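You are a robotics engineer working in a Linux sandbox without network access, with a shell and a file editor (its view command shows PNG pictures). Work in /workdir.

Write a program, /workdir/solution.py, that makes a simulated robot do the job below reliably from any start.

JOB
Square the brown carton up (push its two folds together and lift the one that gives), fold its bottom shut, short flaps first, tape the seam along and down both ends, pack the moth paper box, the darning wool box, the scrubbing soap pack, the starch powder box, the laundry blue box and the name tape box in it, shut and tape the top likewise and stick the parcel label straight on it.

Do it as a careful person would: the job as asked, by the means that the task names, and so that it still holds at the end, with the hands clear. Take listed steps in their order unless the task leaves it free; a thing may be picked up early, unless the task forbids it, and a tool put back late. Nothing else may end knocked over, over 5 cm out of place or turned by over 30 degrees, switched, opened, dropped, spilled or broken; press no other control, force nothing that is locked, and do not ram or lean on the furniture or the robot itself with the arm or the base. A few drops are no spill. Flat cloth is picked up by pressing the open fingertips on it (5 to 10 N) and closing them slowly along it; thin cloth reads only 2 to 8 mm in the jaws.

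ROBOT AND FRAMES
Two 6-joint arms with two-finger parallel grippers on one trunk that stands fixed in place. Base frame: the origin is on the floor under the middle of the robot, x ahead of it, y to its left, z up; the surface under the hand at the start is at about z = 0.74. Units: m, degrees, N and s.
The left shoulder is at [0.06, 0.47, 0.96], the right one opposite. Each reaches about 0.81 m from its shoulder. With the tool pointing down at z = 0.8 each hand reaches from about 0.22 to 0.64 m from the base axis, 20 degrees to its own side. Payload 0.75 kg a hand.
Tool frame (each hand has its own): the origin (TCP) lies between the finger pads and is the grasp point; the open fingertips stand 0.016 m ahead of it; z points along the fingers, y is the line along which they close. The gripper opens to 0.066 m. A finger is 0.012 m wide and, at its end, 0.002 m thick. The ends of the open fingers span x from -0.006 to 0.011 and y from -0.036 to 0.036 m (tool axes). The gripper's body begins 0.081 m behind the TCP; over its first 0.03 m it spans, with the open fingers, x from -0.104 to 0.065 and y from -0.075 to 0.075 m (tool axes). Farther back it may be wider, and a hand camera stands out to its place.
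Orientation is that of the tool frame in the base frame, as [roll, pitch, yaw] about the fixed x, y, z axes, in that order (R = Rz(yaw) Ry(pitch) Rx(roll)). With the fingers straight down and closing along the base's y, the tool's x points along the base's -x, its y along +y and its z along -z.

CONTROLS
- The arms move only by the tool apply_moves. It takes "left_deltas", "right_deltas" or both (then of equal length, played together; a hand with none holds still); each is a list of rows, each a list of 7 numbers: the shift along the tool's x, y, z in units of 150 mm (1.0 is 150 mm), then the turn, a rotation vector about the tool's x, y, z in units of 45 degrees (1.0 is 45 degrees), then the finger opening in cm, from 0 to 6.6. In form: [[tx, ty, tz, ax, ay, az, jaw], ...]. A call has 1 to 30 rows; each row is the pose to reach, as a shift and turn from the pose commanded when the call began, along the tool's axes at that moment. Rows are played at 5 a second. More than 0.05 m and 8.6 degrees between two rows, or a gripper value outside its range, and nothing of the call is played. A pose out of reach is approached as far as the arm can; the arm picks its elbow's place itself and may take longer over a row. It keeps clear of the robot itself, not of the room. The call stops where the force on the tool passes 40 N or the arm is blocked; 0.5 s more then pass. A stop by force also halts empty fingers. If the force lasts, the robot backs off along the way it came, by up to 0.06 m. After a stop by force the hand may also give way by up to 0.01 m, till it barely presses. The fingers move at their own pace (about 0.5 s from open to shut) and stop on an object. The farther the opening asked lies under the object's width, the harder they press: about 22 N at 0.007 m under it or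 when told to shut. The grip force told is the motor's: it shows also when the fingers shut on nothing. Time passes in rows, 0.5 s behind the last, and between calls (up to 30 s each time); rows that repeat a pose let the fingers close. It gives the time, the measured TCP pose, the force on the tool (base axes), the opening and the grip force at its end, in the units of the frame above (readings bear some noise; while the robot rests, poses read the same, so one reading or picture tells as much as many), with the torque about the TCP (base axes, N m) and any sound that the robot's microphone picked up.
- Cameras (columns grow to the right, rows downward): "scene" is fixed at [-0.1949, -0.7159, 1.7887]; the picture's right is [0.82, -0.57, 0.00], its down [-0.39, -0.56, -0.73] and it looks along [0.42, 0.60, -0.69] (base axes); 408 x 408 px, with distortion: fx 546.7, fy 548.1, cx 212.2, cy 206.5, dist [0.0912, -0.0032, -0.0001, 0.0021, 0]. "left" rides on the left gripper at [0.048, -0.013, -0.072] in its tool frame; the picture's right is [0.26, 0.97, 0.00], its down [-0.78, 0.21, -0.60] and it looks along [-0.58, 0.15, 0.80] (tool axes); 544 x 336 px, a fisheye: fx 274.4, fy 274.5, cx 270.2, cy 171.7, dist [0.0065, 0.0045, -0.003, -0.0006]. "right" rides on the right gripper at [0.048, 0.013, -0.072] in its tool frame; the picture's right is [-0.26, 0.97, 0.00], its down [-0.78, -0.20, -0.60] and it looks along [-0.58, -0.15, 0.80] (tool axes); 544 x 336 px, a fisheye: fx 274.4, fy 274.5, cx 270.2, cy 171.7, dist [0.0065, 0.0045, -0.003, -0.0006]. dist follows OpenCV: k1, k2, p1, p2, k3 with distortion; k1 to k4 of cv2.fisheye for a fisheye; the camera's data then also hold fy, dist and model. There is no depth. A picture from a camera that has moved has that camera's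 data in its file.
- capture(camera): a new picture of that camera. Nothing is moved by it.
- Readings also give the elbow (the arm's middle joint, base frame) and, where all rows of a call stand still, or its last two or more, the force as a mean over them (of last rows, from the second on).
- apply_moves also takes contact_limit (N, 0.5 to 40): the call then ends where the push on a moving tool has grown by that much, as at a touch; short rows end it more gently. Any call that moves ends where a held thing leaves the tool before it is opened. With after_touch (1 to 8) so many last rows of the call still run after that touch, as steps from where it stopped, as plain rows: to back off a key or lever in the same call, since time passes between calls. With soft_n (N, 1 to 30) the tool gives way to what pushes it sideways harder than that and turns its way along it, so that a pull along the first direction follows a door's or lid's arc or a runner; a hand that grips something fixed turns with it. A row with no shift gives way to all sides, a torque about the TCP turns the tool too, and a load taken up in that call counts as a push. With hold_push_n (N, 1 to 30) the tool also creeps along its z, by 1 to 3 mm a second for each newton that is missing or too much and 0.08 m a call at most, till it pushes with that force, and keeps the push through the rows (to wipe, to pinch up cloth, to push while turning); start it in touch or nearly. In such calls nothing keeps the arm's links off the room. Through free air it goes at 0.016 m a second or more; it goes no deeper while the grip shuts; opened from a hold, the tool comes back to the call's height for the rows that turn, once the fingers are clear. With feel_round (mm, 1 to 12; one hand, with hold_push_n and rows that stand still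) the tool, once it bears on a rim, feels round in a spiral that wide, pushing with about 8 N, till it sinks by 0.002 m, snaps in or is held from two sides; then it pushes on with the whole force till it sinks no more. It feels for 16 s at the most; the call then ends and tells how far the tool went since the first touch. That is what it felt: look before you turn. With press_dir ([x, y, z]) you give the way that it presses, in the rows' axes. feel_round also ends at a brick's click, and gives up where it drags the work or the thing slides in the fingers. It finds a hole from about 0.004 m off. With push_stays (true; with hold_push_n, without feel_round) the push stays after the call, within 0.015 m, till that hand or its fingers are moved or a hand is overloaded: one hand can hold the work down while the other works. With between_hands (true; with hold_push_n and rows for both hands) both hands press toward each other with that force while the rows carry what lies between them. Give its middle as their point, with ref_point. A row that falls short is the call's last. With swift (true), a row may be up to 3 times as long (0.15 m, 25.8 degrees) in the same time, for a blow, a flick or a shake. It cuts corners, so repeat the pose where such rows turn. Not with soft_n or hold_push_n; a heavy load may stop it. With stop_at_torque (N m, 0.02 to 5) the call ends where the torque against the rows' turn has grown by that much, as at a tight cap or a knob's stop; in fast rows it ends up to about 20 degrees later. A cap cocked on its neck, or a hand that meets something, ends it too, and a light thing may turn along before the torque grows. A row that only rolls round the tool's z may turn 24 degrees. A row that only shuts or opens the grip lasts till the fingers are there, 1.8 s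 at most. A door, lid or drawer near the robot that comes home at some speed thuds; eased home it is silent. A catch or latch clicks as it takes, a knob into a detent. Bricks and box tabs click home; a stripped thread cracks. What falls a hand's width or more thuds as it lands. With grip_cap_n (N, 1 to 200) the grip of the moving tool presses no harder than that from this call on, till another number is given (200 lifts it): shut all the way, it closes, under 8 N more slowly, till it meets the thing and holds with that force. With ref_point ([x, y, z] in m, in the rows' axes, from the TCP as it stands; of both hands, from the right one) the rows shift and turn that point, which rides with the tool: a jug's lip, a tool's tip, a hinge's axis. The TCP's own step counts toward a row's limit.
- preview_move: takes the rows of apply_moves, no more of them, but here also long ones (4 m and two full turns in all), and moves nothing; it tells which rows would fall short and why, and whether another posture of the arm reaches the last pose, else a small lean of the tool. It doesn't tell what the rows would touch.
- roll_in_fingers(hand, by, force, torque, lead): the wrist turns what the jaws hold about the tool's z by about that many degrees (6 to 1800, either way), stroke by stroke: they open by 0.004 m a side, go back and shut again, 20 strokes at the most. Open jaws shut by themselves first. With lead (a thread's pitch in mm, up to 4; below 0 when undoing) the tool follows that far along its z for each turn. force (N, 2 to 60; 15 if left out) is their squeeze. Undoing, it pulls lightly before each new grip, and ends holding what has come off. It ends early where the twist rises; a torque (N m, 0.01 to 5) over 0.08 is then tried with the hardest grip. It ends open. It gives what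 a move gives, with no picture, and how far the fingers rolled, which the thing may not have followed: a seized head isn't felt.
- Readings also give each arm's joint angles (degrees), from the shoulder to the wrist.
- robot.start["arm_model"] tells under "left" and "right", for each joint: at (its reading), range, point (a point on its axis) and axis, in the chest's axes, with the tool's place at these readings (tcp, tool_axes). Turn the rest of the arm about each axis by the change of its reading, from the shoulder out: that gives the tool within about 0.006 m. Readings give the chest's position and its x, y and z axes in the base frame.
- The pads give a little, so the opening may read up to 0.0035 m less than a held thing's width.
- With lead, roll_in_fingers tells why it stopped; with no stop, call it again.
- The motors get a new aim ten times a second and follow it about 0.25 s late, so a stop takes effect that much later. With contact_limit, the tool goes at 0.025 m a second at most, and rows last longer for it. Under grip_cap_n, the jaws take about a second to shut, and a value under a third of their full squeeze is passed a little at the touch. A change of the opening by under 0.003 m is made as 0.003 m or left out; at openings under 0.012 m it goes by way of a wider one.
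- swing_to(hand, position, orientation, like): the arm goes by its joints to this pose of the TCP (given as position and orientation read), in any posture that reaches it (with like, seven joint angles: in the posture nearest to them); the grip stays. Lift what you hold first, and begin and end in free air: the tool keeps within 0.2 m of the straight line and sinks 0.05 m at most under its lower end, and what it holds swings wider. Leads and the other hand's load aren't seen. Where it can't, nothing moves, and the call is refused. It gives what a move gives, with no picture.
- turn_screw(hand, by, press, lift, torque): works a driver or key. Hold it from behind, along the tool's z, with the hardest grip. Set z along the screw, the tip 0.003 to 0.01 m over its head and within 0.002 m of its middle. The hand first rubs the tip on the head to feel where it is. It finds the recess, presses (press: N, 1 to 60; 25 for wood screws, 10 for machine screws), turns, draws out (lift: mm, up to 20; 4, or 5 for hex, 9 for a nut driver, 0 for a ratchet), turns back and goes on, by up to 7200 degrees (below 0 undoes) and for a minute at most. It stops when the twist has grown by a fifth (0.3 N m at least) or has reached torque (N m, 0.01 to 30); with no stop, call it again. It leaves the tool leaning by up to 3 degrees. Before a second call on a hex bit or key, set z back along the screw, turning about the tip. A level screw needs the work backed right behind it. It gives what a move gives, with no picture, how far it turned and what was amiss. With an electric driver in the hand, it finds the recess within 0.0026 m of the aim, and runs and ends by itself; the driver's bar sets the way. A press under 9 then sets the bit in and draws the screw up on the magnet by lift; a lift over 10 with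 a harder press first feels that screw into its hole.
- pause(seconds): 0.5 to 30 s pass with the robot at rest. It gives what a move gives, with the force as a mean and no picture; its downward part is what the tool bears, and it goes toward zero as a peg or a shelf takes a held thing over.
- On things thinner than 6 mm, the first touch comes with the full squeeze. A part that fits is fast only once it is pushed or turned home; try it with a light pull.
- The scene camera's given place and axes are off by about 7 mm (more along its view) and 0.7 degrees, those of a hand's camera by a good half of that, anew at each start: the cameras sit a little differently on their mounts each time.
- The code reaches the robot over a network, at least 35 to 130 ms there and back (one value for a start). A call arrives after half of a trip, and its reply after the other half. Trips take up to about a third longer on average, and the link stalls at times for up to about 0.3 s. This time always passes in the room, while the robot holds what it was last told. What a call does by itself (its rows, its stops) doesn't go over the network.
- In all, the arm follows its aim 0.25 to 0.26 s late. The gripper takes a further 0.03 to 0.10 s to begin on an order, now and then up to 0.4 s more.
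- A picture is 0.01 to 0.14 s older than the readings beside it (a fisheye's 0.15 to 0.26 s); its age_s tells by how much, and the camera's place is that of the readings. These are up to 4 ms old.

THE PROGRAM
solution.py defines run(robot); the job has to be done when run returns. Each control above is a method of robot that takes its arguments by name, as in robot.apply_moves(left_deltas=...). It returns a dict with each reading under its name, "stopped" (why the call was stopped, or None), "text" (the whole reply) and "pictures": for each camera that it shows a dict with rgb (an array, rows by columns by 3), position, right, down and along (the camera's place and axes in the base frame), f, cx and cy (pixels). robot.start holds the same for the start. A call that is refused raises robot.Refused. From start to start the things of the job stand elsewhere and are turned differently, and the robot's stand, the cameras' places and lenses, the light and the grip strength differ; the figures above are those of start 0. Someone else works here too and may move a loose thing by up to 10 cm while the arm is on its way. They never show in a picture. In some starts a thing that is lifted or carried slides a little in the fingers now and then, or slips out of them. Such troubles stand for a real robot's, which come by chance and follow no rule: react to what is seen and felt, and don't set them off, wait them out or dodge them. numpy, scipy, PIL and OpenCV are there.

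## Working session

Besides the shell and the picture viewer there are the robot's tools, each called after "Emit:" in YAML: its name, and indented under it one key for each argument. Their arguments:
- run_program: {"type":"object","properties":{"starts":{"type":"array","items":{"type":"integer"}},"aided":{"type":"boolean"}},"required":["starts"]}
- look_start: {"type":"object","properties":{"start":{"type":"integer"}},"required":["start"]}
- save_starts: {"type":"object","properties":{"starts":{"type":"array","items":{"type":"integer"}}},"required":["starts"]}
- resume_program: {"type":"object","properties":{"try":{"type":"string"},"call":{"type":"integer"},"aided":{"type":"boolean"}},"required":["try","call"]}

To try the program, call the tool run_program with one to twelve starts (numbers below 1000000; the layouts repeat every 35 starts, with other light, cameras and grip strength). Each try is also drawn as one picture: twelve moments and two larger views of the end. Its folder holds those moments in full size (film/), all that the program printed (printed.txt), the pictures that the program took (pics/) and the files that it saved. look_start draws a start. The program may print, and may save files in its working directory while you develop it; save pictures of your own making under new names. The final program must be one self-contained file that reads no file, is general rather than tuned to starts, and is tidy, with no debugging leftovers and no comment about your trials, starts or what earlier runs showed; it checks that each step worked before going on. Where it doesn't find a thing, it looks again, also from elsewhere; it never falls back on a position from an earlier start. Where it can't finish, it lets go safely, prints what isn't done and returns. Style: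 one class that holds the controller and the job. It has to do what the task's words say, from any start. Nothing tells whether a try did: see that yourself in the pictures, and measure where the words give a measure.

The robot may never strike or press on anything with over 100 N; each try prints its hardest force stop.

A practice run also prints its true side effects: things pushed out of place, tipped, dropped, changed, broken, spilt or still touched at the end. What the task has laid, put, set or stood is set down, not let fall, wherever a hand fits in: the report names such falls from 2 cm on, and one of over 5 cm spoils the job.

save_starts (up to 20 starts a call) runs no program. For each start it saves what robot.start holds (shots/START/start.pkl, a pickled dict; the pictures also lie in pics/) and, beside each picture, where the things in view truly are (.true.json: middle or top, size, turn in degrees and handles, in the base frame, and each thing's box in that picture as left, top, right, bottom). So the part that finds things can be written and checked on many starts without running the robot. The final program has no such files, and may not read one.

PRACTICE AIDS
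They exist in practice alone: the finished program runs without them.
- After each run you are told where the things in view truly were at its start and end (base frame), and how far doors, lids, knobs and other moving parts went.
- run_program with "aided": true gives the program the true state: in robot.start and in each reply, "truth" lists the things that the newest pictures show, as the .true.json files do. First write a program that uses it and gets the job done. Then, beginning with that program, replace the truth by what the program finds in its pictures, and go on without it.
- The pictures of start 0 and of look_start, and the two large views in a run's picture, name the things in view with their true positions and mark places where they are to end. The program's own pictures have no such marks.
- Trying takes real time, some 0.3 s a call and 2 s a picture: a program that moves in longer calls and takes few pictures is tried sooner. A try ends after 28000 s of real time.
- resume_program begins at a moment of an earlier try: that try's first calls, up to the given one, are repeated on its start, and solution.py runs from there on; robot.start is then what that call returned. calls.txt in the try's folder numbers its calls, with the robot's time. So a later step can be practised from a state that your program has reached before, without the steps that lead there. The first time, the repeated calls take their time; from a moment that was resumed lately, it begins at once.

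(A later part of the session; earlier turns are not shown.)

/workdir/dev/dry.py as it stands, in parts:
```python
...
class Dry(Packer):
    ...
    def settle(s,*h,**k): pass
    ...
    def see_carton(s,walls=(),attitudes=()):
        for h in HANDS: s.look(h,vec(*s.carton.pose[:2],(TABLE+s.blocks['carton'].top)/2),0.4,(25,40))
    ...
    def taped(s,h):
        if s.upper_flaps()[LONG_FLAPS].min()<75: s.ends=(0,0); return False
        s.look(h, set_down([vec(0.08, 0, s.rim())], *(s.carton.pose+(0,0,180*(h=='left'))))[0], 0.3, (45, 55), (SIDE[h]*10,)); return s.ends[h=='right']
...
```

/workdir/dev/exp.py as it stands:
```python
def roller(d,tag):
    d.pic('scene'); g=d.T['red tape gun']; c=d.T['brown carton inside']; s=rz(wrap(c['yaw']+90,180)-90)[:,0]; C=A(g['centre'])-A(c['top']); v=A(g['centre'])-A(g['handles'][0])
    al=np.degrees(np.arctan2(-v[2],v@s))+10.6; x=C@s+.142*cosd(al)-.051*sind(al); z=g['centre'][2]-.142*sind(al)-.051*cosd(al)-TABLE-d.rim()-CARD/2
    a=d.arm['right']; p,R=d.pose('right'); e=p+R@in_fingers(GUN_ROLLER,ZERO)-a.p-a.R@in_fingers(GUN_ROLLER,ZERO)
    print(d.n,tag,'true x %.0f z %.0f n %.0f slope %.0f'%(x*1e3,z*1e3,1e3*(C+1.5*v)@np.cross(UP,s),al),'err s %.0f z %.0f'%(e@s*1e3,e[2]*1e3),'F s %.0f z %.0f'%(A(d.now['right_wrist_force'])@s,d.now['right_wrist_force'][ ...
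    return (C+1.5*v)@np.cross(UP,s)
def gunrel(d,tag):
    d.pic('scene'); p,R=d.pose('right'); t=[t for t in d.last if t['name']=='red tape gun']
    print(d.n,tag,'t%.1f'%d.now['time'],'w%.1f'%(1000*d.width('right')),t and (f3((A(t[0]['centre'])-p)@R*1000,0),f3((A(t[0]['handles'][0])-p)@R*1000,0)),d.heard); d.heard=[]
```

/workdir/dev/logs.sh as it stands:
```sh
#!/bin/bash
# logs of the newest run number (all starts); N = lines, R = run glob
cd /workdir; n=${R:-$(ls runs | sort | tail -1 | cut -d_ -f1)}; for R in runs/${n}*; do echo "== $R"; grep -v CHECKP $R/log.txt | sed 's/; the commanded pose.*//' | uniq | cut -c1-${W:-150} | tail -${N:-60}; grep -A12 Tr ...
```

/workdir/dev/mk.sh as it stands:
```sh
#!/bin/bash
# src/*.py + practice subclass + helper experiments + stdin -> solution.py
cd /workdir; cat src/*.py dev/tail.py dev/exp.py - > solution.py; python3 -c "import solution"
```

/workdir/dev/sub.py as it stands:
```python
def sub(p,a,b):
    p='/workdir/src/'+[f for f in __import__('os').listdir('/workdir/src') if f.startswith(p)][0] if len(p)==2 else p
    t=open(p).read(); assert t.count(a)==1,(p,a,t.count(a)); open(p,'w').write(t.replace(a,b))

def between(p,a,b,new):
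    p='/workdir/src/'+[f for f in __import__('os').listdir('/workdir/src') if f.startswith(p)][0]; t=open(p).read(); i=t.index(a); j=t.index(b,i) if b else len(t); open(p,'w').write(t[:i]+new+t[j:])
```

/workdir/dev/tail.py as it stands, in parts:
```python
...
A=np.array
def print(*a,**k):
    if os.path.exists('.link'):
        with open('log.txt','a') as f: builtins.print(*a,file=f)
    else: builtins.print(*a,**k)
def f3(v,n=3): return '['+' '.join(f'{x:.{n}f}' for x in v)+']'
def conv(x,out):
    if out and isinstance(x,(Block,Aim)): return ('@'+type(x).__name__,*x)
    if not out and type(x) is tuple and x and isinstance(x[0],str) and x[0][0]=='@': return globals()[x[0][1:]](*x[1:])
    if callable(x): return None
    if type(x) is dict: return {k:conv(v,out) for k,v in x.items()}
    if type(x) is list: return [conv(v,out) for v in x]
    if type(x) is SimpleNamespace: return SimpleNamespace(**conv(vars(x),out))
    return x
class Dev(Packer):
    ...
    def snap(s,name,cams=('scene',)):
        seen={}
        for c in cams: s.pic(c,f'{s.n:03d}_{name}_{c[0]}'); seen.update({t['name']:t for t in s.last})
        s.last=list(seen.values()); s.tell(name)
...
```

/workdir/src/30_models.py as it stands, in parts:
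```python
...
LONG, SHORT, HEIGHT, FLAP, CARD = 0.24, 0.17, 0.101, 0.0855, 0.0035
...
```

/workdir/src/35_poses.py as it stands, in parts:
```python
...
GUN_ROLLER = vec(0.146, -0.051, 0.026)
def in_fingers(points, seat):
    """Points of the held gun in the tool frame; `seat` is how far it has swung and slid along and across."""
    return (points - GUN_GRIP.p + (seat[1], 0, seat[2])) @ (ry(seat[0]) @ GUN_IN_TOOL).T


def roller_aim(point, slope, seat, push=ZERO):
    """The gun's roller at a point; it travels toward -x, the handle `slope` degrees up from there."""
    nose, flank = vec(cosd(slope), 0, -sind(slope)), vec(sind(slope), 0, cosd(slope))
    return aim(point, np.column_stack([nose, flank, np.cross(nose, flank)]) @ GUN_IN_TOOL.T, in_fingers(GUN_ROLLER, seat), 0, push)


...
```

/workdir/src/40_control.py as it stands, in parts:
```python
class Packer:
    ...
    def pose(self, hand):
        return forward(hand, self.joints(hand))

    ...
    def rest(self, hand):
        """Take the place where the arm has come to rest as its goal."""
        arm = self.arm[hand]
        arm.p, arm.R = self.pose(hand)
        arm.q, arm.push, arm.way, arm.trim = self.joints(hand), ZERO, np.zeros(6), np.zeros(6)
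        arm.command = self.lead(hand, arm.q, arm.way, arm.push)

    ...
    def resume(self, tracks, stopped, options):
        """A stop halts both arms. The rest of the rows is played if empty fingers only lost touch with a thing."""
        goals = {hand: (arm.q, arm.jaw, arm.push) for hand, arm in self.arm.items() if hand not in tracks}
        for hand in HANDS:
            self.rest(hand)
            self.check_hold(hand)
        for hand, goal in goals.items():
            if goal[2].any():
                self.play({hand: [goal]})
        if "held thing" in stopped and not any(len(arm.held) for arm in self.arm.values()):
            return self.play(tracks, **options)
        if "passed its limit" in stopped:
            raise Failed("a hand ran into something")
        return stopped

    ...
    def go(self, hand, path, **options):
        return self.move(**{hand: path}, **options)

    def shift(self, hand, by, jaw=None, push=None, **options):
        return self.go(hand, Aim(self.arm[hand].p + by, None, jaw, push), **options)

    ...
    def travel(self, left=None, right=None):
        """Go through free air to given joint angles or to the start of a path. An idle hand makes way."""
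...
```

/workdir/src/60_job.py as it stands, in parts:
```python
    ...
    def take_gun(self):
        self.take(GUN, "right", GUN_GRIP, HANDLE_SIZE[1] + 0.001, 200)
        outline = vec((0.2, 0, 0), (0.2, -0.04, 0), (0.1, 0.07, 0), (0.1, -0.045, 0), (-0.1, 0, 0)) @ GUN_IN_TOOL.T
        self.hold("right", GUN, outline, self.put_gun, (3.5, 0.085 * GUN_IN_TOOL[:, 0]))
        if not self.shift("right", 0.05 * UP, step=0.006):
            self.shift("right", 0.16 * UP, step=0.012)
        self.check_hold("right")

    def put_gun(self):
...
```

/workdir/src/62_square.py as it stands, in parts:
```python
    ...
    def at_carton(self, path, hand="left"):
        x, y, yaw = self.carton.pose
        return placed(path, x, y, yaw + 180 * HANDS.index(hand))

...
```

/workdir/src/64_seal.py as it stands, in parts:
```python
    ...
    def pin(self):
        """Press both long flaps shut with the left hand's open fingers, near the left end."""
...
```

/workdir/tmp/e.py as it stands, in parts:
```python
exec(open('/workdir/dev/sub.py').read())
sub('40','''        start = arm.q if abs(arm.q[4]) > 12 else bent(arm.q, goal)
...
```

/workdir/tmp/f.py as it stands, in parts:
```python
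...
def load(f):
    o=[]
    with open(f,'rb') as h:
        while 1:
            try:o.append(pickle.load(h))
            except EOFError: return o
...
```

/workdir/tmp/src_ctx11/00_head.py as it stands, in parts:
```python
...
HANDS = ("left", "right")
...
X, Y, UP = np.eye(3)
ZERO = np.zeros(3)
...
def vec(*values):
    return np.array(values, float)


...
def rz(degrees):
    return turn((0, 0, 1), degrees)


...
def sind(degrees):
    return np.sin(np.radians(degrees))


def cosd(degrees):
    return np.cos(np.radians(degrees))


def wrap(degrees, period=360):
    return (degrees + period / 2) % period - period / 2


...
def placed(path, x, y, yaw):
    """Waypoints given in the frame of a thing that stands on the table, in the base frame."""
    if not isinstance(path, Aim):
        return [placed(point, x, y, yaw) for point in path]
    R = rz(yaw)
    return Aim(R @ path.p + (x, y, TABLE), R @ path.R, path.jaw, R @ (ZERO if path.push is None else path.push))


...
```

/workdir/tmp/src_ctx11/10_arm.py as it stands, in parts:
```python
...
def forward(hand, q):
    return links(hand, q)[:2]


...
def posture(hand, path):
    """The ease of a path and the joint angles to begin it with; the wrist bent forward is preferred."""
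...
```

```bash
cd /workdir; cat > dev/seatcheck.py <<'E'
"""true roller offset at each see_seat view against the program's belief"""
exec(open('/workdir/dev/off.py').read())
import re
for run in sys.argv[1:]:
    log=open(f'runs/{run}/log.txt').read(); D=[]
    f=open(f'runs/{run}/data.pkl','rb')
    while True:
        try: D.append(pickle.load(f))
        except EOFError: break
    for m in re.finditer(r'tape_end (\d+)\n(.*?)seat (\d+) \[(.*?)\](.*?)taped \d+ right (\w+)',log,re.S):
        n0,n=int(m[1]),int(m[3]); seat=A(m[4].split(),float)
        if 'tape_end' in m[2]: continue
        st=conv(pickle.load(open(f'runs/{run}/c{n0}.state','rb')),False); pose=st['carton'].pose
        T={t['name']:t for t in pickle.load(open(f'runs/{run}/v{n:04d}l.pkl','rb'))['truth']}
        g=T.get('red tape gun'); c=T.get('brown carton inside')
        if not g or not c: print(run,n,'no truth',list(T)); continue
        d=[d for d in D if d['h']=='right' and d['n']<=n][-1]; p,R=forward('right',d['qm'])
        s=rz(wrap(c['yaw']+90,180)-90)[:,0]; nn=np.cross(UP,s); C=A(g['centre'])-A(c['top']); v=A(g['centre'])-A(g['handles'][0])
        al=np.degrees(np.arctan2(-v[2],v@s))+10.6; x=C@s+.142*cosd(al)-.051*sind(al); z=g['centre'][2]-.142*sind(al)-.051*cosd(al); tn=(C+1.5*v)@nn
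        b=(p+R@in_fingers(GUN_ROLLER,seat)-(*pose[:2],0))@rz(pose[2])
        print(run,n,'true-belief x %.0f n %.0f z %.0f'%((x-b[0])*1e3,(tn-b[1])*1e3,(z-b[2])*1e3),'slope %.0f'%al,'carton err',f3((pose[:2]-A(c['top'])[:2])@rz(pose[2])[:2,:2]*1e3,0),'%.0f'%wrap(pose[2]-c['yaw'],180),'rips',m[5].count('rip'),'NOTAKE' if 'not take' in m[5] else '',m[6])
E
python3 dev/seatcheck.py 099_start{5,22,16,0,1,3,28}
```

```text
099_start5 232 true-belief x -1 n 0 z -1 slope 106 carton err [7 1] 0 rips 4  False
099_start5 279 true-belief x 1 n -0 z -1 slope 105 carton err [7 -0] 0 rips 6  True
099_start5 348 true-belief x -6 n 4 z -2 slope 106 carton err [1 1] 0 rips 5  False
099_start5 408 true-belief x -7 n 0 z -2 slope 105 carton err [1 1] 0 rips 3  False
099_start5 455 true-belief x -7 n -1 z -2 slope 105 carton err [0 0] 0 rips 6  True
099_start5 959 true-belief x -1 n 1 z -4 slope 104 carton err [3 3] -0 rips 6  False
099_start5 1005 true-belief x -6 n 1 z -2 slope 105 carton err [1 2] 0 rips 6  True
099_start22 289 no truth ['brown carton', 'moth paper box', 'darning wool box', 'scrubbing soap pack', 'starch powder box', 'laundry blue box', 'name tape box', 'parcel label', 'red tape gun', 'brown carton front bottom flap', 'brown carton right bottom flap', 'brown carton back bottom flap', 'brown carton left bottom flap', 'brown carton back wall', 'brown carton left wall']
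099_start22 334 no truth ['brown carton', 'moth paper box', 'darning wool box', 'scrubbing soap pack', 'starch powder box', 'laundry blue box', 'name tape box', 'parcel label', 'red tape gun', 'brown carton right bottom flap', 'brown carton right wall', 'brown carton front bottom flap', 'brown carton back bottom flap', 'brown carton left bottom flap', 'brown carton back wall', 'brown carton right top flap']
099_start22 405 true-belief x -1 n -5 z -4 slope 104 carton err [1 -3] -1 rips 6  False
099_start22 463 no truth ['moth paper box', 'darning wool box', 'scrubbing soap pack', 'starch powder box', 'laundry blue box', 'name tape box', 'parcel label', 'red tape gun', 'brown carton left bottom flap', 'brown carton back bottom flap', 'brown carton left wall', 'brown carton front bottom flap', 'brown carton back wall', 'brown carton left top flap']
099_start22 509 no truth ['moth paper box', 'darning wool box', 'scrubbing soap pack', 'starch powder box', 'laundry blue box', 'name tape box', 'parcel label', 'red tape gun', 'brown carton left bottom flap', 'brown carton left wall', 'brown carton back bottom flap', 'brown carton front bottom flap', 'brown carton back wall', 'brown carton left top flap', 'brown carton right wall']
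099_start16 239 true-belief x 0 n 3 z 0 slope 105 carton err [-6 -7] 1 rips 0 NOTAKE False
099_start16 315 true-belief x -6 n -0 z 1 slope 105 carton err [-8 -8] 1 rips 0 NOTAKE False
099_start16 376 true-belief x -2 n 1 z -2 slope 104 carton err [-6 -9] 2 rips 6  True
099_start16 483 true-belief x 0 n 0 z 1 slope 105 carton err [-4 -9] 1 rips 0 NOTAKE False
099_start16 546 true-belief x 2 n 0 z 1 slope 105 carton err [-2 -10] 2 rips 0 NOTAKE False
099_start16 627 true-belief x -1 n 3 z 2 slope 105 carton err [-4 -7] 2 rips 0 NOTAKE False
099_start16 693 true-belief x 0 n 0 z 0 slope 105 carton err [-4 -9] 2 rips 0 NOTAKE False
099_start16 773 true-belief x 1 n 1 z -2 slope 104 carton err [-4 -7] 2 rips 0 NOTAKE False
099_start16 838 true-belief x 1 n 3 z -1 slope 105 carton err [-3 -9] 2 rips 0 NOTAKE False
099_start16 919 true-belief x -2 n -3 z -1 slope 105 carton err [-5 -8] 1 rips 0 NOTAKE False
099_start16 983 true-belief x 2 n 0 z 1 slope 105 carton err [-4 -9] 1 rips 0 NOTAKE False
099_start0 630 true-belief x -1 n 2 z -3 slope 105 carton err [4 7] 1 rips 0 NOTAKE False
099_start0 706 true-belief x -4 n -0 z -4 slope 104 carton err [-0 7] 0 rips 0 NOTAKE False
099_start0 772 true-belief x -1 n -0 z -3 slope 105 carton err [4 8] 0 rips 0 NOTAKE False
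099_start0 850 true-belief x -6 n -4 z -3 slope 105 carton err [-1 8] -0 rips 0 NOTAKE False
099_start0 914 true-belief x -4 n 4 z -4 slope 105 carton err [1 7] 1 rips 0 NOTAKE False
099_start0 993 true-belief x -6 n -2 z -4 slope 105 carton err [-1 7] -0 rips 0 NOTAKE False
099_start1 357 no truth ['brown carton', 'moth paper box', 'darning wool box', 'scrubbing soap pack', 'starch powder box', 'laundry blue box', 'name tape box', 'parcel label', 'red tape gun', 'brown carton front bottom flap', 'brown carton right bottom flap', 'brown carton back bottom flap', 'brown carton left bottom flap', 'brown carton back wall', 'brown carton left wall']
099_start1 418 no truth ['brown carton', 'moth paper box', 'darning wool box', 'scrubbing soap pack', 'starch powder box', 'laundry blue box', 'name tape box', 'parcel label', 'red tape gun', 'brown carton front bottom flap', 'brown carton right bottom flap', 'brown carton back bottom flap', 'brown carton left bottom flap', 'brown carton back wall', 'brown carton right top flap', 'brown carton left wall']
099_start1 492 no truth ['brown carton', 'moth paper box', 'darning wool box', 'scrubbing soap pack', 'starch powder box', 'laundry blue box', 'name tape box', 'parcel label', 'red tape gun', 'brown carton front bottom flap', 'brown carton right bottom flap', 'brown carton back bottom flap', 'brown carton left bottom flap', 'brown carton back wall', 'brown carton right top flap', 'brown carton left wall']
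099_start1 552 no truth ['brown carton', 'moth paper box', 'darning wool box', 'scrubbing soap pack', 'starch powder box', 'laundry blue box', 'name tape box', 'parcel label', 'red tape gun', 'brown carton front bottom flap', 'brown carton right bottom flap', 'brown carton back bottom flap', 'brown carton left bottom flap', 'brown carton back wall', 'brown carton right top flap', 'brown carton left wall']
099_start1 629 no truth ['brown carton', 'moth paper box', 'darning wool box', 'scrubbing soap pack', 'starch powder box', 'laundry blue box', 'name tape box', 'parcel label', 'red tape gun', 'brown carton front bottom flap', 'brown carton right bottom flap', 'brown carton back bottom flap', 'brown carton left bottom flap', 'brown carton back wall', 'brown carton right top flap', 'brown carton left wall']
099_start1 732 no truth ['brown carton', 'moth paper box', 'darning wool box', 'scrubbing soap pack', 'starch powder box', 'laundry blue box', 'name tape box', 'parcel label', 'red tape gun', 'brown carton front bottom flap', 'brown carton right bottom flap', 'brown carton back bottom flap', 'brown carton left bottom flap', 'brown carton back wall', 'brown carton right top flap', 'brown carton left wall']
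099_start1 795 no truth ['brown carton', 'moth paper box', 'darning wool box', 'scrubbing soap pack', 'starch powder box', 'laundry blue box', 'name tape box', 'parcel label', 'red tape gun', 'brown carton front bottom flap', 'brown carton right bottom flap', 'brown carton back bottom flap', 'brown carton left bottom flap', 'brown carton back wall', 'brown carton right top flap', 'brown carton left wall']
099_start1 871 no truth ['brown carton', 'moth paper box', 'darning wool box', 'scrubbing soap pack', 'starch powder box', 'laundry blue box', 'name tape box', 'parcel label', 'red tape gun', 'brown carton front bottom flap', 'brown carton right bottom flap', 'brown carton back bottom flap', 'brown carton left bottom flap', 'brown carton back wall', 'brown carton right top flap', 'brown carton left wall']
099_start3 361 true-belief x -1 n 3 z -0 slope 104 carton err [2 -1] 1 rips 7  True
099_start3 431 true-belief x -2 n 4 z -0 slope 104 carton err [1 -2] 1 rips 6  True
099_start28 275 no truth ['brown carton', 'darning wool box', 'scrubbing soap pack', 'starch powder box', 'laundry blue box', 'parcel label', 'red tape gun', 'brown carton front bottom flap', 'brown carton right bottom flap', 'brown carton back bottom flap', 'brown carton left bottom flap', 'brown carton back wall', 'brown carton left wall']
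099_start28 345 no truth ['brown carton', 'darning wool box', 'scrubbing soap pack', 'starch powder box', 'laundry blue box', 'parcel label', 'red tape gun', 'brown carton left bottom flap', 'brown carton left wall', 'brown carton back bottom flap', 'brown carton front bottom flap', 'brown carton right bottom flap', 'brown carton back wall', 'brown carton left top flap']
```

```bash
cd /workdir; python3 - <<'E'
import cv2,numpy as np
L=[(5,264),(5,307),(5,394),(5,440),(5,485),(5,990),(22,320),(22,363),(22,448),(22,494),(16,441),(3,389)]
ims=[]
for s,n in L:
    im=cv2.imread(f'runs/099_start{s}/v{n:04d}r.png')[:260,90:450]; cv2.putText(im,f'{s}:{n}',(5,20),0,.6,(0,255,255),2); ims.append(im)
cv2.imwrite('tmp/m.png',np.vstack([np.hstack(ims[i:i+4]) for i in (0,4,8)]))
E
grep -A12 "seat 232\|seat 348\|seat 408" runs/099_start5/log.txt | grep "seat\|>>" | cut -c1-100
```

```text
  seat 232 [-1.910 0.000 0.003]
  >> 240 heard: rip
  >> 241 heard: rip
  >> 242 heard: rip, snap, rip
  >> 244 heard: snap
  seat 279 [0.658 0.000 -0.001]
  seat 348 [-1.910 0.000 0.004]
  >> 357 heard: rip, rip
  >> 358 heard: rip, snap, rip, rip
  >> 360 heard: snap
  seat 408 [-1.994 0.000 0.004]
  >> 417 heard: rip, rip
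  >> 418 heard: rip, snap
  seat 455 [-2.784 0.000 0.005]
  >> 464 heard: rip, rip
  >> 465 heard: rip, rip, rip, rip
```

View /workdir/tmp/m.png

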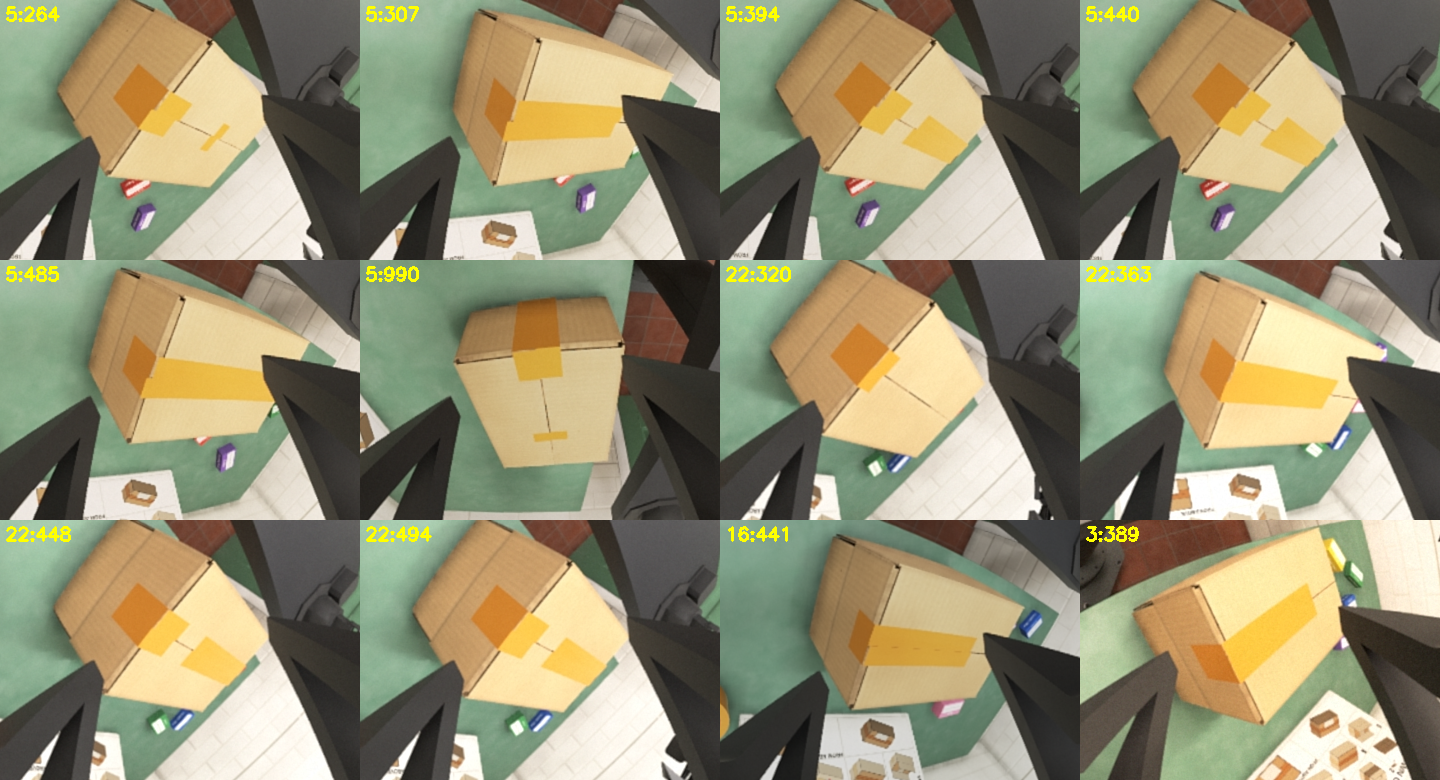

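```bash
cd /workdir; python3 - <<'E'
exec(open('dev/off.py').read())
np.set_printoptions(precision=0,suppress=True,linewidth=200)
for bx,yaw in ((.38,-86),(.39,-80),(.37,-92)):
  for rim in (.188,.1045):
    print('bench',bx,yaw,'rim',rim)
    for x,z in ((.135,-.03),(.12,.012),(.05,.012),(-.02,.012)):
        o=[]
        for sl in range(70,181,10):
            a=placed(roller_aim(vec(x,0,rim+z),sl,ZERO),bx,.015,yaw); e,q=posture('right',[a])
            o.append('%d:%.1f'%(sl,e)+('(%d %d %d)'%tuple(q[3:]) if sl in(80,110,140,160) and bx==.38 else ''))
        print('  ',x,z,*o)
E
```

```text
bench 0.38 -86 rim 0.188
   0.135 -0.03 70:1.0 80:1.0(-48 71 -114) 90:1.0 100:1.0 110:1.0(-37 33 -105) 120:1.0 130:0.1 140:1.0(118 20 108) 150:1.0 160:1.0(135 59 91) 170:1.0 180:1.0
   0.12 0.012 70:1.0 80:1.0(-46 78 -121) 90:1.0 100:1.0 110:1.0(-33 41 -110) 120:1.0 130:0.8 140:0.8(91 14 138) 150:1.0 160:1.0(133 49 100) 170:1.0 180:1.0
   0.05 0.012 70:-0.7 80:1.0(-47 87 -124) 90:1.0 100:1.0 110:1.0(-39 47 -100) 120:1.0 130:1.0 140:-0.4(-176 2 53) 150:1.0 160:1.0(156 42 88) 170:1.0 180:1.0
   -0.02 0.012 70:-3.6 80:-1.5(-48 94 -128) 90:0.8 100:1.0 110:1.0(-41 52 -96) 120:1.0 130:1.0 140:0.5(-99 10 -17) 150:1.0 160:1.0(-1 -38 -104) 170:1.0 180:1.0
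bench 0.38 -86 rim 0.1045
   0.135 -0.03 70:1.0 80:1.0(-53 62 -102) 90:1.0 100:1.0 110:1.0(-62 22 -77) 120:0.2 130:1.0 140:1.0(149 37 74) 150:1.0 160:1.0(141 75 75) 170:1.0 180:1.0
   0.12 0.012 70:1.0 80:1.0(-50 68 -108) 90:1.0 100:1.0 110:1.0(-48 29 -91) 120:0.7 130:0.0 140:1.0(145 25 82) 150:1.0 160:1.0(143 67 81) 170:1.0 180:1.0
   0.05 0.012 70:1.0 80:1.0(-49 75 -111) 90:1.0 100:1.0 110:1.0(-52 35 -83) 120:1.0 130:0.5 140:1.0(0 -21 -122) 150:1.0 160:1.0(162 63 78) 170:1.0 180:1.0
   -0.02 0.012 70:-1.9 80:0.4(-48 86 -119) 90:1.0 100:1.0 110:1.0(-52 42 -81) 120:1.0 130:1.0 140:1.0(-150 22 35) 150:1.0 160:1.0(-1 -57 -104) 170:1.0 180:1.0
bench 0.39 -80 rim 0.188
   0.135 -0.03 70:1.0 80:1.0 90:1.0 100:1.0 110:1.0 120:1.0 130:1.0 140:1.0 150:1.0 160:1.0 170:1.0 180:1.0
   0.12 0.012 70:1.0 80:1.0 90:1.0 100:1.0 110:1.0 120:1.0 130:1.0 140:1.0 150:1.0 160:1.0 170:1.0 180:1.0
   0.05 0.012 70:-0.2 80:1.0 90:1.0 100:1.0 110:1.0 120:1.0 130:0.6 140:0.6 150:1.0 160:1.0 170:1.0 180:1.0
   -0.02 0.012 70:-2.9 80:-0.9 90:1.0 100:1.0 110:1.0 120:1.0 130:0.9 140:-0.4 150:1.0 160:1.0 170:1.0 180:1.0
bench 0.39 -80 rim 0.1045
   0.135 -0.03 70:1.0 80:1.0 90:1.0 100:1.0 110:0.7 120:-0.2 130:1.0 140:1.0 150:1.0 160:1.0 170:1.0 180:1.0
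   0.12 0.012 70:1.0 80:1.0 90:1.0 100:1.0 110:1.0 120:0.1 130:0.8 140:1.0 150:1.0 160:1.0 170:1.0 180:1.0
   0.05 0.012 70:1.0 80:1.0 90:1.0 100:1.0 110:1.0 120:0.6 130:-0.1 140:1.0 150:1.0 160:1.0 170:1.0 180:1.0
   -0.02 0.012 70:-1.2 80:1.0 90:1.0 100:1.0 110:1.0 120:1.0 130:0.2 140:1.0 150:1.0 160:1.0 170:1.0 180:1.0
bench 0.37 -92 rim 0.188
   0.135 -0.03 70:1.0 80:1.0 90:1.0 100:1.0 110:1.0 120:1.0 130:0.6 140:0.4 150:1.0 160:1.0 170:1.0 180:1.0
   0.12 0.012 70:1.0 80:1.0 90:1.0 100:1.0 110:1.0 120:1.0 130:1.0 140:-0.4 150:1.0 160:1.0 170:1.0 180:1.0
   0.05 0.012 70:-1.3 80:0.8 90:1.0 100:1.0 110:1.0 120:1.0 130:1.0 140:0.9 150:1.0 160:1.0 170:1.0 180:1.0
   -0.02 0.012 70:-4.3 80:-2.1 90:0.4 100:1.0 110:1.0 120:1.0 130:1.0 140:1.0 150:1.0 160:1.0 170:0.8 180:1.0
bench 0.37 -92 rim 0.1045
   0.135 -0.03 70:1.0 80:1.0 90:1.0 100:1.0 110:1.0 120:1.0 130:1.0 140:1.0 150:1.0 160:1.0 170:1.0 180:0.7
   0.12 0.012 70:1.0 80:1.0 90:1.0 100:1.0 110:1.0 120:1.0 130:0.7 140:1.0 150:0.9 160:1.0 170:1.0 180:1.0
   0.05 0.012 70:0.5 80:1.0 90:1.0 100:1.0 110:1.0 120:1.0 130:1.0 140:1.0 150:1.0 160:1.0 170:1.0 180:-0.1
   -0.02 0.012 70:-2.7 80:-0.2 90:1.0 100:1.0 110:1.0 120:1.0 130:1.0 140:1.0 150:1.0 160:1.0 170:1.0 180:1.0
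```

```bash
cd /workdir; dev/mk.sh <<'E'
def trial(robot):
    d=Dev(robot,'099_start16/c223'); d.n=223; d.LIMIT=480
    def at(x,z,slope=105,push=ZERO): return d.at_carton(roller_aim(vec(x,0.002,d.rim()+CARD/2+z),slope,ZERO,push))
    d.see_carton()
    d.take_gun(); d.travel(right=[at(.17,.06),at(.15,-.048),at(-.02,.008,115)]); d.pin()
    for slope,D in ((105,.02),(105,.03),(105,.04),(105,.05),(116,.03),(116,.04)):
        print('WALL',slope,D); d.go('right',[at(.2,0,slope),at(.155,-.05,slope)]); d.settle('right'); roller(d,'free'); d.heard=[]
        d.go('right',at(.135-D,-.05,slope),step=.006); roller(d,'press')
        d.go('right',at(.135-D,-.012,slope),step=.005); roller(d,'slid')
        d.go('right',at(.25,-.012,slope),step=.012)
    d.go('right',at(.2,.05))
    for slope,F in ((105,2),(105,5),(92,2),(92,4),(92,7)):
        print('TOP',slope,F); d.go('right',at(.1,.04,slope)); d.settle('right'); roller(d,'free'); d.heard=[]
        d.go('right',at(.1,.008,slope,-F*UP),step=.006); roller(d,'press')
        d.go('right',at(.055,.008,slope,-F*UP),step=.006); roller(d,'slid')
        d.go('right',at(.01,.008,slope,-F*UP),step=.006); roller(d,'slid')
        d.go('right',at(.05,.13,100),step=.012)
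    d.snap('end',('scene','right'))
E
```

```text
(no output)
```

Emit:
resume_program:
  try: "099_start16"
  call: 223
  aided: true

```text
start 16: the program ran to its end; ended at 680 s after 64 calls; force stops 1, the hardest at 46 N; side effects: post carton back bottom is still touched; post carton front bottom is still touched; post gun is still touched; picture: runs/100_start16/film.png
truly, at the start (base frame, m): brown carton middle [0.371, 0.072, 0.742], turned -75.0 degrees; moth paper box middle [0.528, 0.353, 0.752], turned -139.0 degrees; brown carton inside top [0.328, 0.06, 0.828], turned -75.0 degrees; darning wool box middle [0.358, 0.374, 0.755], turned 56.0 degrees; scrubbing soap pack middle [0.502, 0.463, 0.757], turned -179.0 degrees; starch powder box middle [0.644, 0.333, 0.759], turned 98.0 degrees; laundry blue box middle [0.343, 0.527, 0.755], turned -25.0 degrees; name tape box middle [0.505, 0.26, 0.753], turned 174.0 degrees; parcel label middle [0.373, -0.483, 0.815], turned -115.0 degrees; brown carton front bottom flap middle [0.281, 0.047, 0.742], turned to 0.0 degrees (shut 90.0, open 0.0); brown carton left bottom flap middle [0.275, 0.082, 0.749], turned to 0.0 degrees (shut 90.0, open 0.0); brown carton back bottom flap middle [0.325, -0.117, 0.752], turned to 0.0 degrees (shut 90.0, open 0.0); brown carton left wall middle [0.362, 0.105, 0.749], turned to 2.0 degrees (shut 90.0, open 0.0); brown carton back wall middle [0.416, -0.092, 0.752], turned to 178.0 degrees (shut 90.0, open 0.0); brown carton front top flap middle [0.462, 0.096, 0.742], turned to 0.0 degrees (shut 90.0, open 0.0); brown carton left top flap middle [0.449, 0.129, 0.749], turned to 0.0 degrees (shut 90.0, open 0.0)
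truly, at the end (base frame, m): brown carton middle [0.307, 0.012, 0.876], turned -84.0 degrees; moth paper box middle [0.528, 0.353, 0.752], turned -139.0 degrees; brown carton inside top [0.394, 0.021, 0.921], turned -84.0 degrees; darning wool box middle [0.358, 0.374, 0.755], turned 56.0 degrees; scrubbing soap pack middle [0.463, 0.479, 0.757], turned -119.0 degrees; starch powder box middle [0.644, 0.333, 0.759], turned 98.0 degrees; laundry blue box middle [0.343, 0.527, 0.755], turned -25.0 degrees; name tape box middle [0.505, 0.26, 0.753], turned 174.0 degrees; parcel label middle [0.373, -0.483, 0.815], turned -115.0 degrees; brown carton left bottom flap middle [0.386, 0.099, 0.921], turned to 92.4 degrees (shut 90.0, open 0.0); brown carton left wall middle [0.382, 0.142, 0.876], turned to 90.2 degrees (shut 90.0, open 0.0); red tape gun middle [0.429, -0.331, 1.013], turned 87.0 degrees; brown carton back bottom flap middle [0.437, 0.026, 0.929], turned to 87.9 degrees (shut 90.0, open 0.0); brown carton front bottom flap middle [0.35, 0.016, 0.928], turned to 88.5 degrees (shut 90.0, open 0.0); brown carton back wall middle [0.48, 0.03, 0.876], turned to 89.8 degrees (shut 90.0, open 0.0); brown carton left top flap middle [0.382, 0.142, 0.787], turned to 0.0 degrees (shut 90.0, open 0.0)
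truly, parts that move: brown carton front bottom flap turns from 90 (shut) to 0 (open) degrees: 0 at the start, -37 to 90.5 on the way, 88.5 at the end; brown carton left bottom flap turns from 90 (shut) to 0 (open) degrees: 0 at the start, -1.7 to 150.6 on the way, 92.4 at the end; brown carton back bottom flap turns from 90 (shut) to 0 (open) degrees: 0 at the start, -68.5 to 90.4 on the way, 87.9 at the end; brown carton left wall turns from 90 (shut) to 0 (open) degrees: 2 at the start, 2 to 135 on the way, 90.2 at the end; brown carton back wall turns from 90 (shut) to 0 (open) degrees: 178 at the start, 45 to 178 on the way, 89.8 at the end; brown carton front top flap turns from 90 (shut) to 0 (open) degrees: 0 at the start, 0 to 7.9 on the way, 0.1 at the end; brown carton left top flap turns from 90 (shut) to 0 (open) degrees: 0 at the start, 0 to 0 on the way, 0 at the end; brown carton back top flap turns from 90 (shut) to 0 (open) degrees: 0 at the start, -2.4 to 1.2 on the way, 1.2 at the end
```

```bash
cd /workdir; dev/logs.sh | grep -v ">>.*heard"
```

```text
== runs/100_start16
  carton 227 [0.384 0.026] -83 wall 91 [54 88 53 88] views 2
   T  C[0.306 0.012 0.876] yaw-84.0 tilt90 babo=53 frbo=53 in[0.392 0.021 0.921] y-84 lebo=92 lewa=90 ribo=93 riwa=90
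  see 230 tape gun ok [0.600 -0.357] -75 err [-3 3] 1 
WALL 105 0.02
247 free true x 155 z -48 n -12 slope 105 err s 1 z 0 F s -0 z -6 w 21.6 [] [0.392 0.021] gy 107.0 gt 87
249 press true x 133 z -53 n -5 slope 103 err s 15 z -3 F s 6 z -4 w 21.8 [] [0.392 0.021] gy 107.0 gt 87
251 slid true x 133 z -16 n -6 slope 102 err s 11 z -3 F s 3 z -6 w 22.1 [] [0.392 0.021] gy 107.0 gt 88
WALL 105 0.03
256 free true x 160 z -52 n -5 slope 104 err s 2 z -2 F s 2 z -6 w 21.8 [] [0.392 0.021] gy 100.0 gt 89
258 press true x 135 z -58 n 1 slope 100 err s 19 z -5 F s 6 z -4 w 22.3 [] [0.392 0.021] gy 100.0 gt 89
260 slid true x 134 z -21 n 3 slope 99 err s 13 z -3 F s 2 z -7 w 22.8 [] [0.392 0.021] gy 100.0 gt 89
WALL 105 0.04
265 free true x 160 z -52 n 3 slope 103 err s -1 z 2 F s 2 z -5 w 22.1 [] [0.392 0.021] gy 91.0 gt 91
267 press true x 134 z -62 n 13 slope 97 err s 18 z -3 F s 7 z -4 w 23.5 [] [0.392 0.021] gy 83.0 gt 91
269 slid true x 134 z -28 n 9 slope 96 err s 15 z -6 F s 4 z -8 w 23.8 ['rip'] [0.392 0.021] gy 86.0 gt 91
WALL 105 0.05
272 free true x 164 z -57 n 6 slope 102 err s -1 z 0 F s 0 z -3 w 22.3 ['snap'] [0.392 0.021] gy 85.0 gt 92
274 press true x 136 z -68 n 17 slope 94 err s 23 z -5 F s 8 z -5 w 24.0 [] [0.392 0.021] gy 68.0 gt 92
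276 slid true x 135 z -31 n 9 slope 94 err s 20 z -5 F s 6 z -8 w 24.2 ['rip'] [0.392 0.021] gy 84.0 gt 91
WALL 116 0.03
281 free true x 167 z -65 n 14 slope 112 err s 2 z -2 F s 3 z -5 w 22.8 ['snap'] [0.392 0.021] gy 86.0 gt 94
283 press true x 134 z -70 n 18 slope 109 err s 17 z -6 F s 7 z -4 w 22.8 [] [0.392 0.021] gy 83.0 gt 94
285 slid true x 134 z -31 n 16 slope 109 err s 13 z -4 F s 3 z -7 w 23.0 [] [0.392 0.021] gy 84.0 gt 94
  !! 285 right LIMIT [14 -22 124 25 28 -179]
  >> 286 right hand out of reach, approached as far as the arm can: row 13 (row 13: joint 6 at its end (1 is at the shoulder); short by 0.007 m and 0.
  >> 287 stopped in row 1 (left hand): the force on the tool passed its limit at 46 N (the readings are from after the stop)
CRASH e 914, in go
    return self.move(**{hand: path}, **options)
  File "solution.py", line 911, in move
    return self.play(tracks, **options)
  File "solution.py", line 2096, in play
    q0={h:nearest(h,s.arm[h].q,*s.pose(h)) for h in tracks}; st=Packer.play(s,tracks,**kw)
  File "solution.py", line 868, in play
    return self.resume({hand: track[max(done, 1):] for hand, track in tracks.items()}, stopped, options)
  File "solution.py", line 883, in resume
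    self.play({hand: [goal]})
  File "solution.py", line 2096, in play
    q0={h:nearest(h,s.arm[h].q,*s.pose(h)) for h in tracks}; st=Packer.play(s,tracks,**kw)
  File "solution.py", line 868, in play
    return self.resume({hand: track[max(done, 1):] for hand, track in tracks.items()}, stopped, options)
  File "solution.py", line 887, in resume
    raise Failed("a hand ran into something")
<run_path>.Failed: a hand ran into something
```

```bash
cd /workdir; python3 - <<'E'
exec(open('dev/sub.py').read())
sub('40','''        goals = {hand: (arm.q, arm.jaw, arm.push) for hand, arm in self.arm.items() if hand not in tracks}
        for hand in HANDS:
            self.rest(hand)''','''        halted = tracks if stopped == "out of reach" else HANDS
        goals = {hand: (arm.q, arm.jaw, arm.push) for hand, arm in self.arm.items() if hand in halted and hand not in tracks}
        for hand in halted:
            self.rest(hand)''')
E
dev/mk.sh <<'E'
def trial(robot):
    d=Dev(robot,'099_start16/c223'); d.n=223; d.LIMIT=480
    def at(x,z,slope=105,push=ZERO): return d.at_carton(roller_aim(vec(x,-0.004,d.rim()+CARD/2+z),slope,ZERO,push))
    d.see_carton()
    for D,s0,s1,F in ((.042,95,98,8),(.05,92,95,11),(.042,95,98,4)):
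        print('PASS',D,s0,s1,F)
        d.take_gun(); d.travel(right=[at(.17,.06),at(.15,-.048),at(-.02,.008,s1)]); d.pin()
        d.go('right',at(.155,-.04)); d.settle('right'); roller(d,'free'); d.heard=[]
        d.go('right',at(.135-D,-.04),step=.006); roller(d,'press')
        d.go('right',at(.135-D,-.002),step=.005); roller(d,'slid')
        d.go('right',[at(.135,-.002),at(.135,.035,100),at(.105,.035,s0)],step=.008); roller(d,'over')
        d.go('right',[at(.105,.016,s0),at(.105,.008,s0,-F*UP)],step=.006); roller(d,'down')
        d.go('right',at(.045,.008,s0,-F*UP),step=.006); roller(d,'mid')
        d.go('right',at(-.025,.008,s1,-F*UP),step=.006); roller(d,'end')
        d.go('right',at(-.02,.17,110),step=.012); d.go('right',at(.2,.17,110)); d.shift('left',.1*UP,push=ZERO); d.put_gun(); d.see_carton(); d.taped('right')
E
```

```text
(no output)
```

Emit:
resume_program:
  try: "099_start16"
  call: 223
  aided: true

```text
start 16: the program ran to its end; ended at 883 s after 150 calls; force stops 0; side effects: none; picture: runs/101_start16/film.png
truly, at the start (base frame, m): brown carton middle [0.371, 0.072, 0.742], turned -75.0 degrees; moth paper box middle [0.528, 0.353, 0.752], turned -139.0 degrees; brown carton inside top [0.328, 0.06, 0.828], turned -75.0 degrees; darning wool box middle [0.358, 0.374, 0.755], turned 56.0 degrees; scrubbing soap pack middle [0.502, 0.463, 0.757], turned -179.0 degrees; starch powder box middle [0.644, 0.333, 0.759], turned 98.0 degrees; laundry blue box middle [0.343, 0.527, 0.755], turned -25.0 degrees; name tape box middle [0.505, 0.26, 0.753], turned 174.0 degrees; parcel label middle [0.373, -0.483, 0.815], turned -115.0 degrees; brown carton front bottom flap middle [0.281, 0.047, 0.742],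 turned to 0.0 degrees (shut 90.0, open 0.0); brown carton left bottom flap middle [0.275, 0.082, 0.749], turned to 0.0 degrees (shut 90.0, open 0.0); brown carton back bottom flap middle [0.325, -0.117, 0.752], turned to 0.0 degrees (shut 90.0, open 0.0); brown carton left wall middle [0.362, 0.105, 0.749], turned to 2.0 degrees (shut 90.0, open 0.0); brown carton back wall middle [0.416, -0.092, 0.752], turned to 178.0 degrees (shut 90.0, open 0.0); brown carton front top flap middle [0.462, 0.096, 0.742], turned to 0.0 degrees (shut 90.0, open 0.0); brown carton left top flap middle [0.449, 0.129, 0.749], turned to 0.0 degrees (shut 90.0, open 0.0)
truly, at the end (base frame, m): brown carton middle [0.294, 0.027, 0.876], turned -84.0 degrees; moth paper box middle [0.528, 0.353, 0.752], turned -139.0 degrees; brown carton inside top [0.38, 0.036, 0.921], turned -84.0 degrees; darning wool box middle [0.358, 0.374, 0.755], turned 56.0 degrees; scrubbing soap pack middle [0.463, 0.479, 0.757], turned -119.0 degrees; starch powder box middle [0.644, 0.333, 0.759], turned 98.0 degrees; laundry blue box middle [0.343, 0.527, 0.755], turned -25.0 degrees; name tape box middle [0.505, 0.26, 0.753], turned 174.0 degrees; parcel label middle [0.373, -0.483, 0.815], turned -115.0 degrees; brown carton left bottom flap middle [0.373, 0.115, 0.92], turned to 94.8 degrees (shut 90.0, open 0.0); brown carton right bottom flap middle [0.388, -0.042, 0.919], turned to 95.5 degrees (shut 90.0, open 0.0); brown carton front bottom flap middle [0.337, 0.032, 0.927], turned to 90.6 degrees (shut 90.0, open 0.0); brown carton right wall middle [0.393, -0.085, 0.876], turned to 90.2 degrees (shut 90.0, open 0.0); brown carton left wall middle [0.368, 0.158, 0.876], turned to 90.2 degrees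 (shut 90.0, open 0.0); brown carton back bottom flap middle [0.424, 0.041, 0.927], turned to 90.5 degrees (shut 90.0, open 0.0); brown carton back wall middle [0.467, 0.046, 0.876], turned to 89.8 degrees (shut 90.0, open 0.0)
truly, parts that move: brown carton front bottom flap turns from 90 (shut) to 0 (open) degrees: 0 at the start, 0 to 90.6 on the way, 90.6 at the end; brown carton left bottom flap turns from 90 (shut) to 0 (open) degrees: 0 at the start, 0 to 94.8 on the way, 94.8 at the end; brown carton back bottom flap turns from 90 (shut) to 0 (open) degrees: 0 at the start, 0 to 90.5 on the way, 90.5 at the end; brown carton left wall turns from 90 (shut) to 0 (open) degrees: 2 at the start, 2 to 90.2 on the way, 90.2 at the end; brown carton back wall turns from 90 (shut) to 0 (open) degrees: 178 at the start, 89.8 to 178 on the way, 89.8 at the end; brown carton front top flap turns from 90 (shut) to 0 (open) degrees: 0 at the start, 0 to 1.8 on the way, 1.8 at the end; brown carton left top flap turns from 90 (shut) to 0 (open) degrees: 0 at the start, 0 to 0 on the way, 0 at the end; brown carton right bottom flap turns from 90 (shut) to 0 (open) degrees: 93.2 at the start, 93.2 to 95.5 on the way, 95.5 at the end
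```

```bash
cd /workdir; N=80 dev/logs.sh | grep -v ">>.*heard\|   T "
```

```text
== runs/101_start16
  carton 227 [0.385 0.026] -83 wall 91 [54 88 53 88] views 2
PASS 0.042 95 98 8
  see 230 tape gun ok [0.601 -0.357] -75 err [-2 3] 1 
247 free true x 157 z -38 n -11 slope 105 err s 1 z -0 F s -1 z -6 w 21.6 [] [0.392 0.021] gy 104.0 gt 88
249 press true x 135 z -52 n -5 slope 95 err s 18 z -4 F s 7 z -4 w 23.5 ['rip'] [0.392 0.021] gy 114.0 gt 88
251 slid true x 134 z -16 n -10 slope 95 err s 14 z -5 F s 4 z -8 w 24.0 ['rip'] [0.392 0.021] gy 121.0 gt 88
253 over true x 111 z 33 n -1 slope 93 err s 0 z 1 F s 3 z -6 w 22.1 [] [0.392 0.021] gy 72.0 gt 91
255 down true x 109 z 12 n -2 slope 94 err s -1 z 8 F s -1 z 5 w 22.1 ['rip'] [0.392 0.021] gy 75.0 gt 91
257 mid true x 47 z 12 n -2 slope 94 err s 0 z 6 F s 3 z 5 w 21.8 ['rip, rip'] [0.392 0.021] gy 93.0 gt 90
259 end true x -29 z 12 n -9 slope 99 err s -5 z 7 F s 4 z 4 w 21.8 ['rip, rip'] [0.392 0.021] gy 104.0 gt 89
  carton 274 [0.380 0.030] -82 wall 90 [90 88 90 88] views 2
  taped 276 right True
PASS 0.05 92 95 11
  see 279 tape gun ok [0.598 -0.362] -73 err [-1 3] 1 
295 free true x 152 z -41 n -14 slope 106 err s -0 z -0 F s 0 z -2 w 21.6 ['snap'] [0.390 0.025] gy 106.0 gt 88
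297 press true x 134 z -57 n -4 slope 94 err s 21 z -6 F s 8 z -5 w 24.0 ['rip'] [0.390 0.025] gy 126.0 gt 88
299 slid true x 135 z -21 n -14 slope 93 err s 16 z -6 F s 4 z -7 w 24.7 [] [0.390 0.025] gy 148.0 gt 86
301 over true x 112 z 29 n 3 slope 89 err s 1 z 0 F s 3 z -6 w 22.3 [] [0.390 0.025] gy -16.0 gt 93
303 down true x 110 z 12 n 2 slope 90 err s -3 z 11 F s 0 z 8 w 22.1 ['snap, rip'] [0.390 0.025] gy 16.0 gt 94
305 mid true x 45 z 12 n -6 slope 92 err s -1 z 8 F s 5 z 7 w 21.8 ['rip, rip'] [0.390 0.025] gy 99.0 gt 90
307 end true x -33 z 12 n -15 slope 97 err s -6 z 8 F s 2 z 7 w 21.8 ['rip'] [0.390 0.025] gy 108.0 gt 89
  carton 322 [0.375 0.035] -82 wall 90 [90 88 90 88] views 2
  taped 324 right True
PASS 0.042 95 98 4
  see 327 tape gun ok [0.600 -0.363] -74 err [-2 3] 1 
346 free true x 156 z -39 n -16 slope 106 err s 2 z -1 F s 2 z -6 w 21.6 ['snap'] [0.386 0.031] gy 108.0 gt 87
348 press true x 133 z -53 n -5 slope 97 err s 19 z -4 F s 7 z -5 w 23.5 ['rip'] [0.386 0.031] gy 115.0 gt 88
350 slid true x 136 z -17 n -11 slope 95 err s 15 z -5 F s 4 z -7 w 23.8 ['rip'] [0.386 0.031] gy 123.0 gt 87
352 over true x 114 z 31 n -4 slope 93 err s 2 z 1 F s 2 z -6 w 22.1 [] [0.386 0.031] gy 73.0 gt 91
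354 down true x 110 z 11 n -2 slope 94 err s -2 z 9 F s -1 z 3 w 22.1 ['rip'] [0.386 0.031] gy 71.0 gt 92
356 mid true x 51 z 11 n 3 slope 94 err s 1 z 8 F s 4 z 2 w 22.1 ['rip, rip'] [0.386 0.031] gy 72.0 gt 92
358 end true x -23 z 11 n -9 slope 98 err s -4 z 8 F s 4 z 2 w 22.1 ['rip, rip'] [0.386 0.031] gy 94.0 gt 90
  carton 371 [0.371 0.040] -82 wall 89 [90 88 90 88] views 2
  taped 373 right True
```

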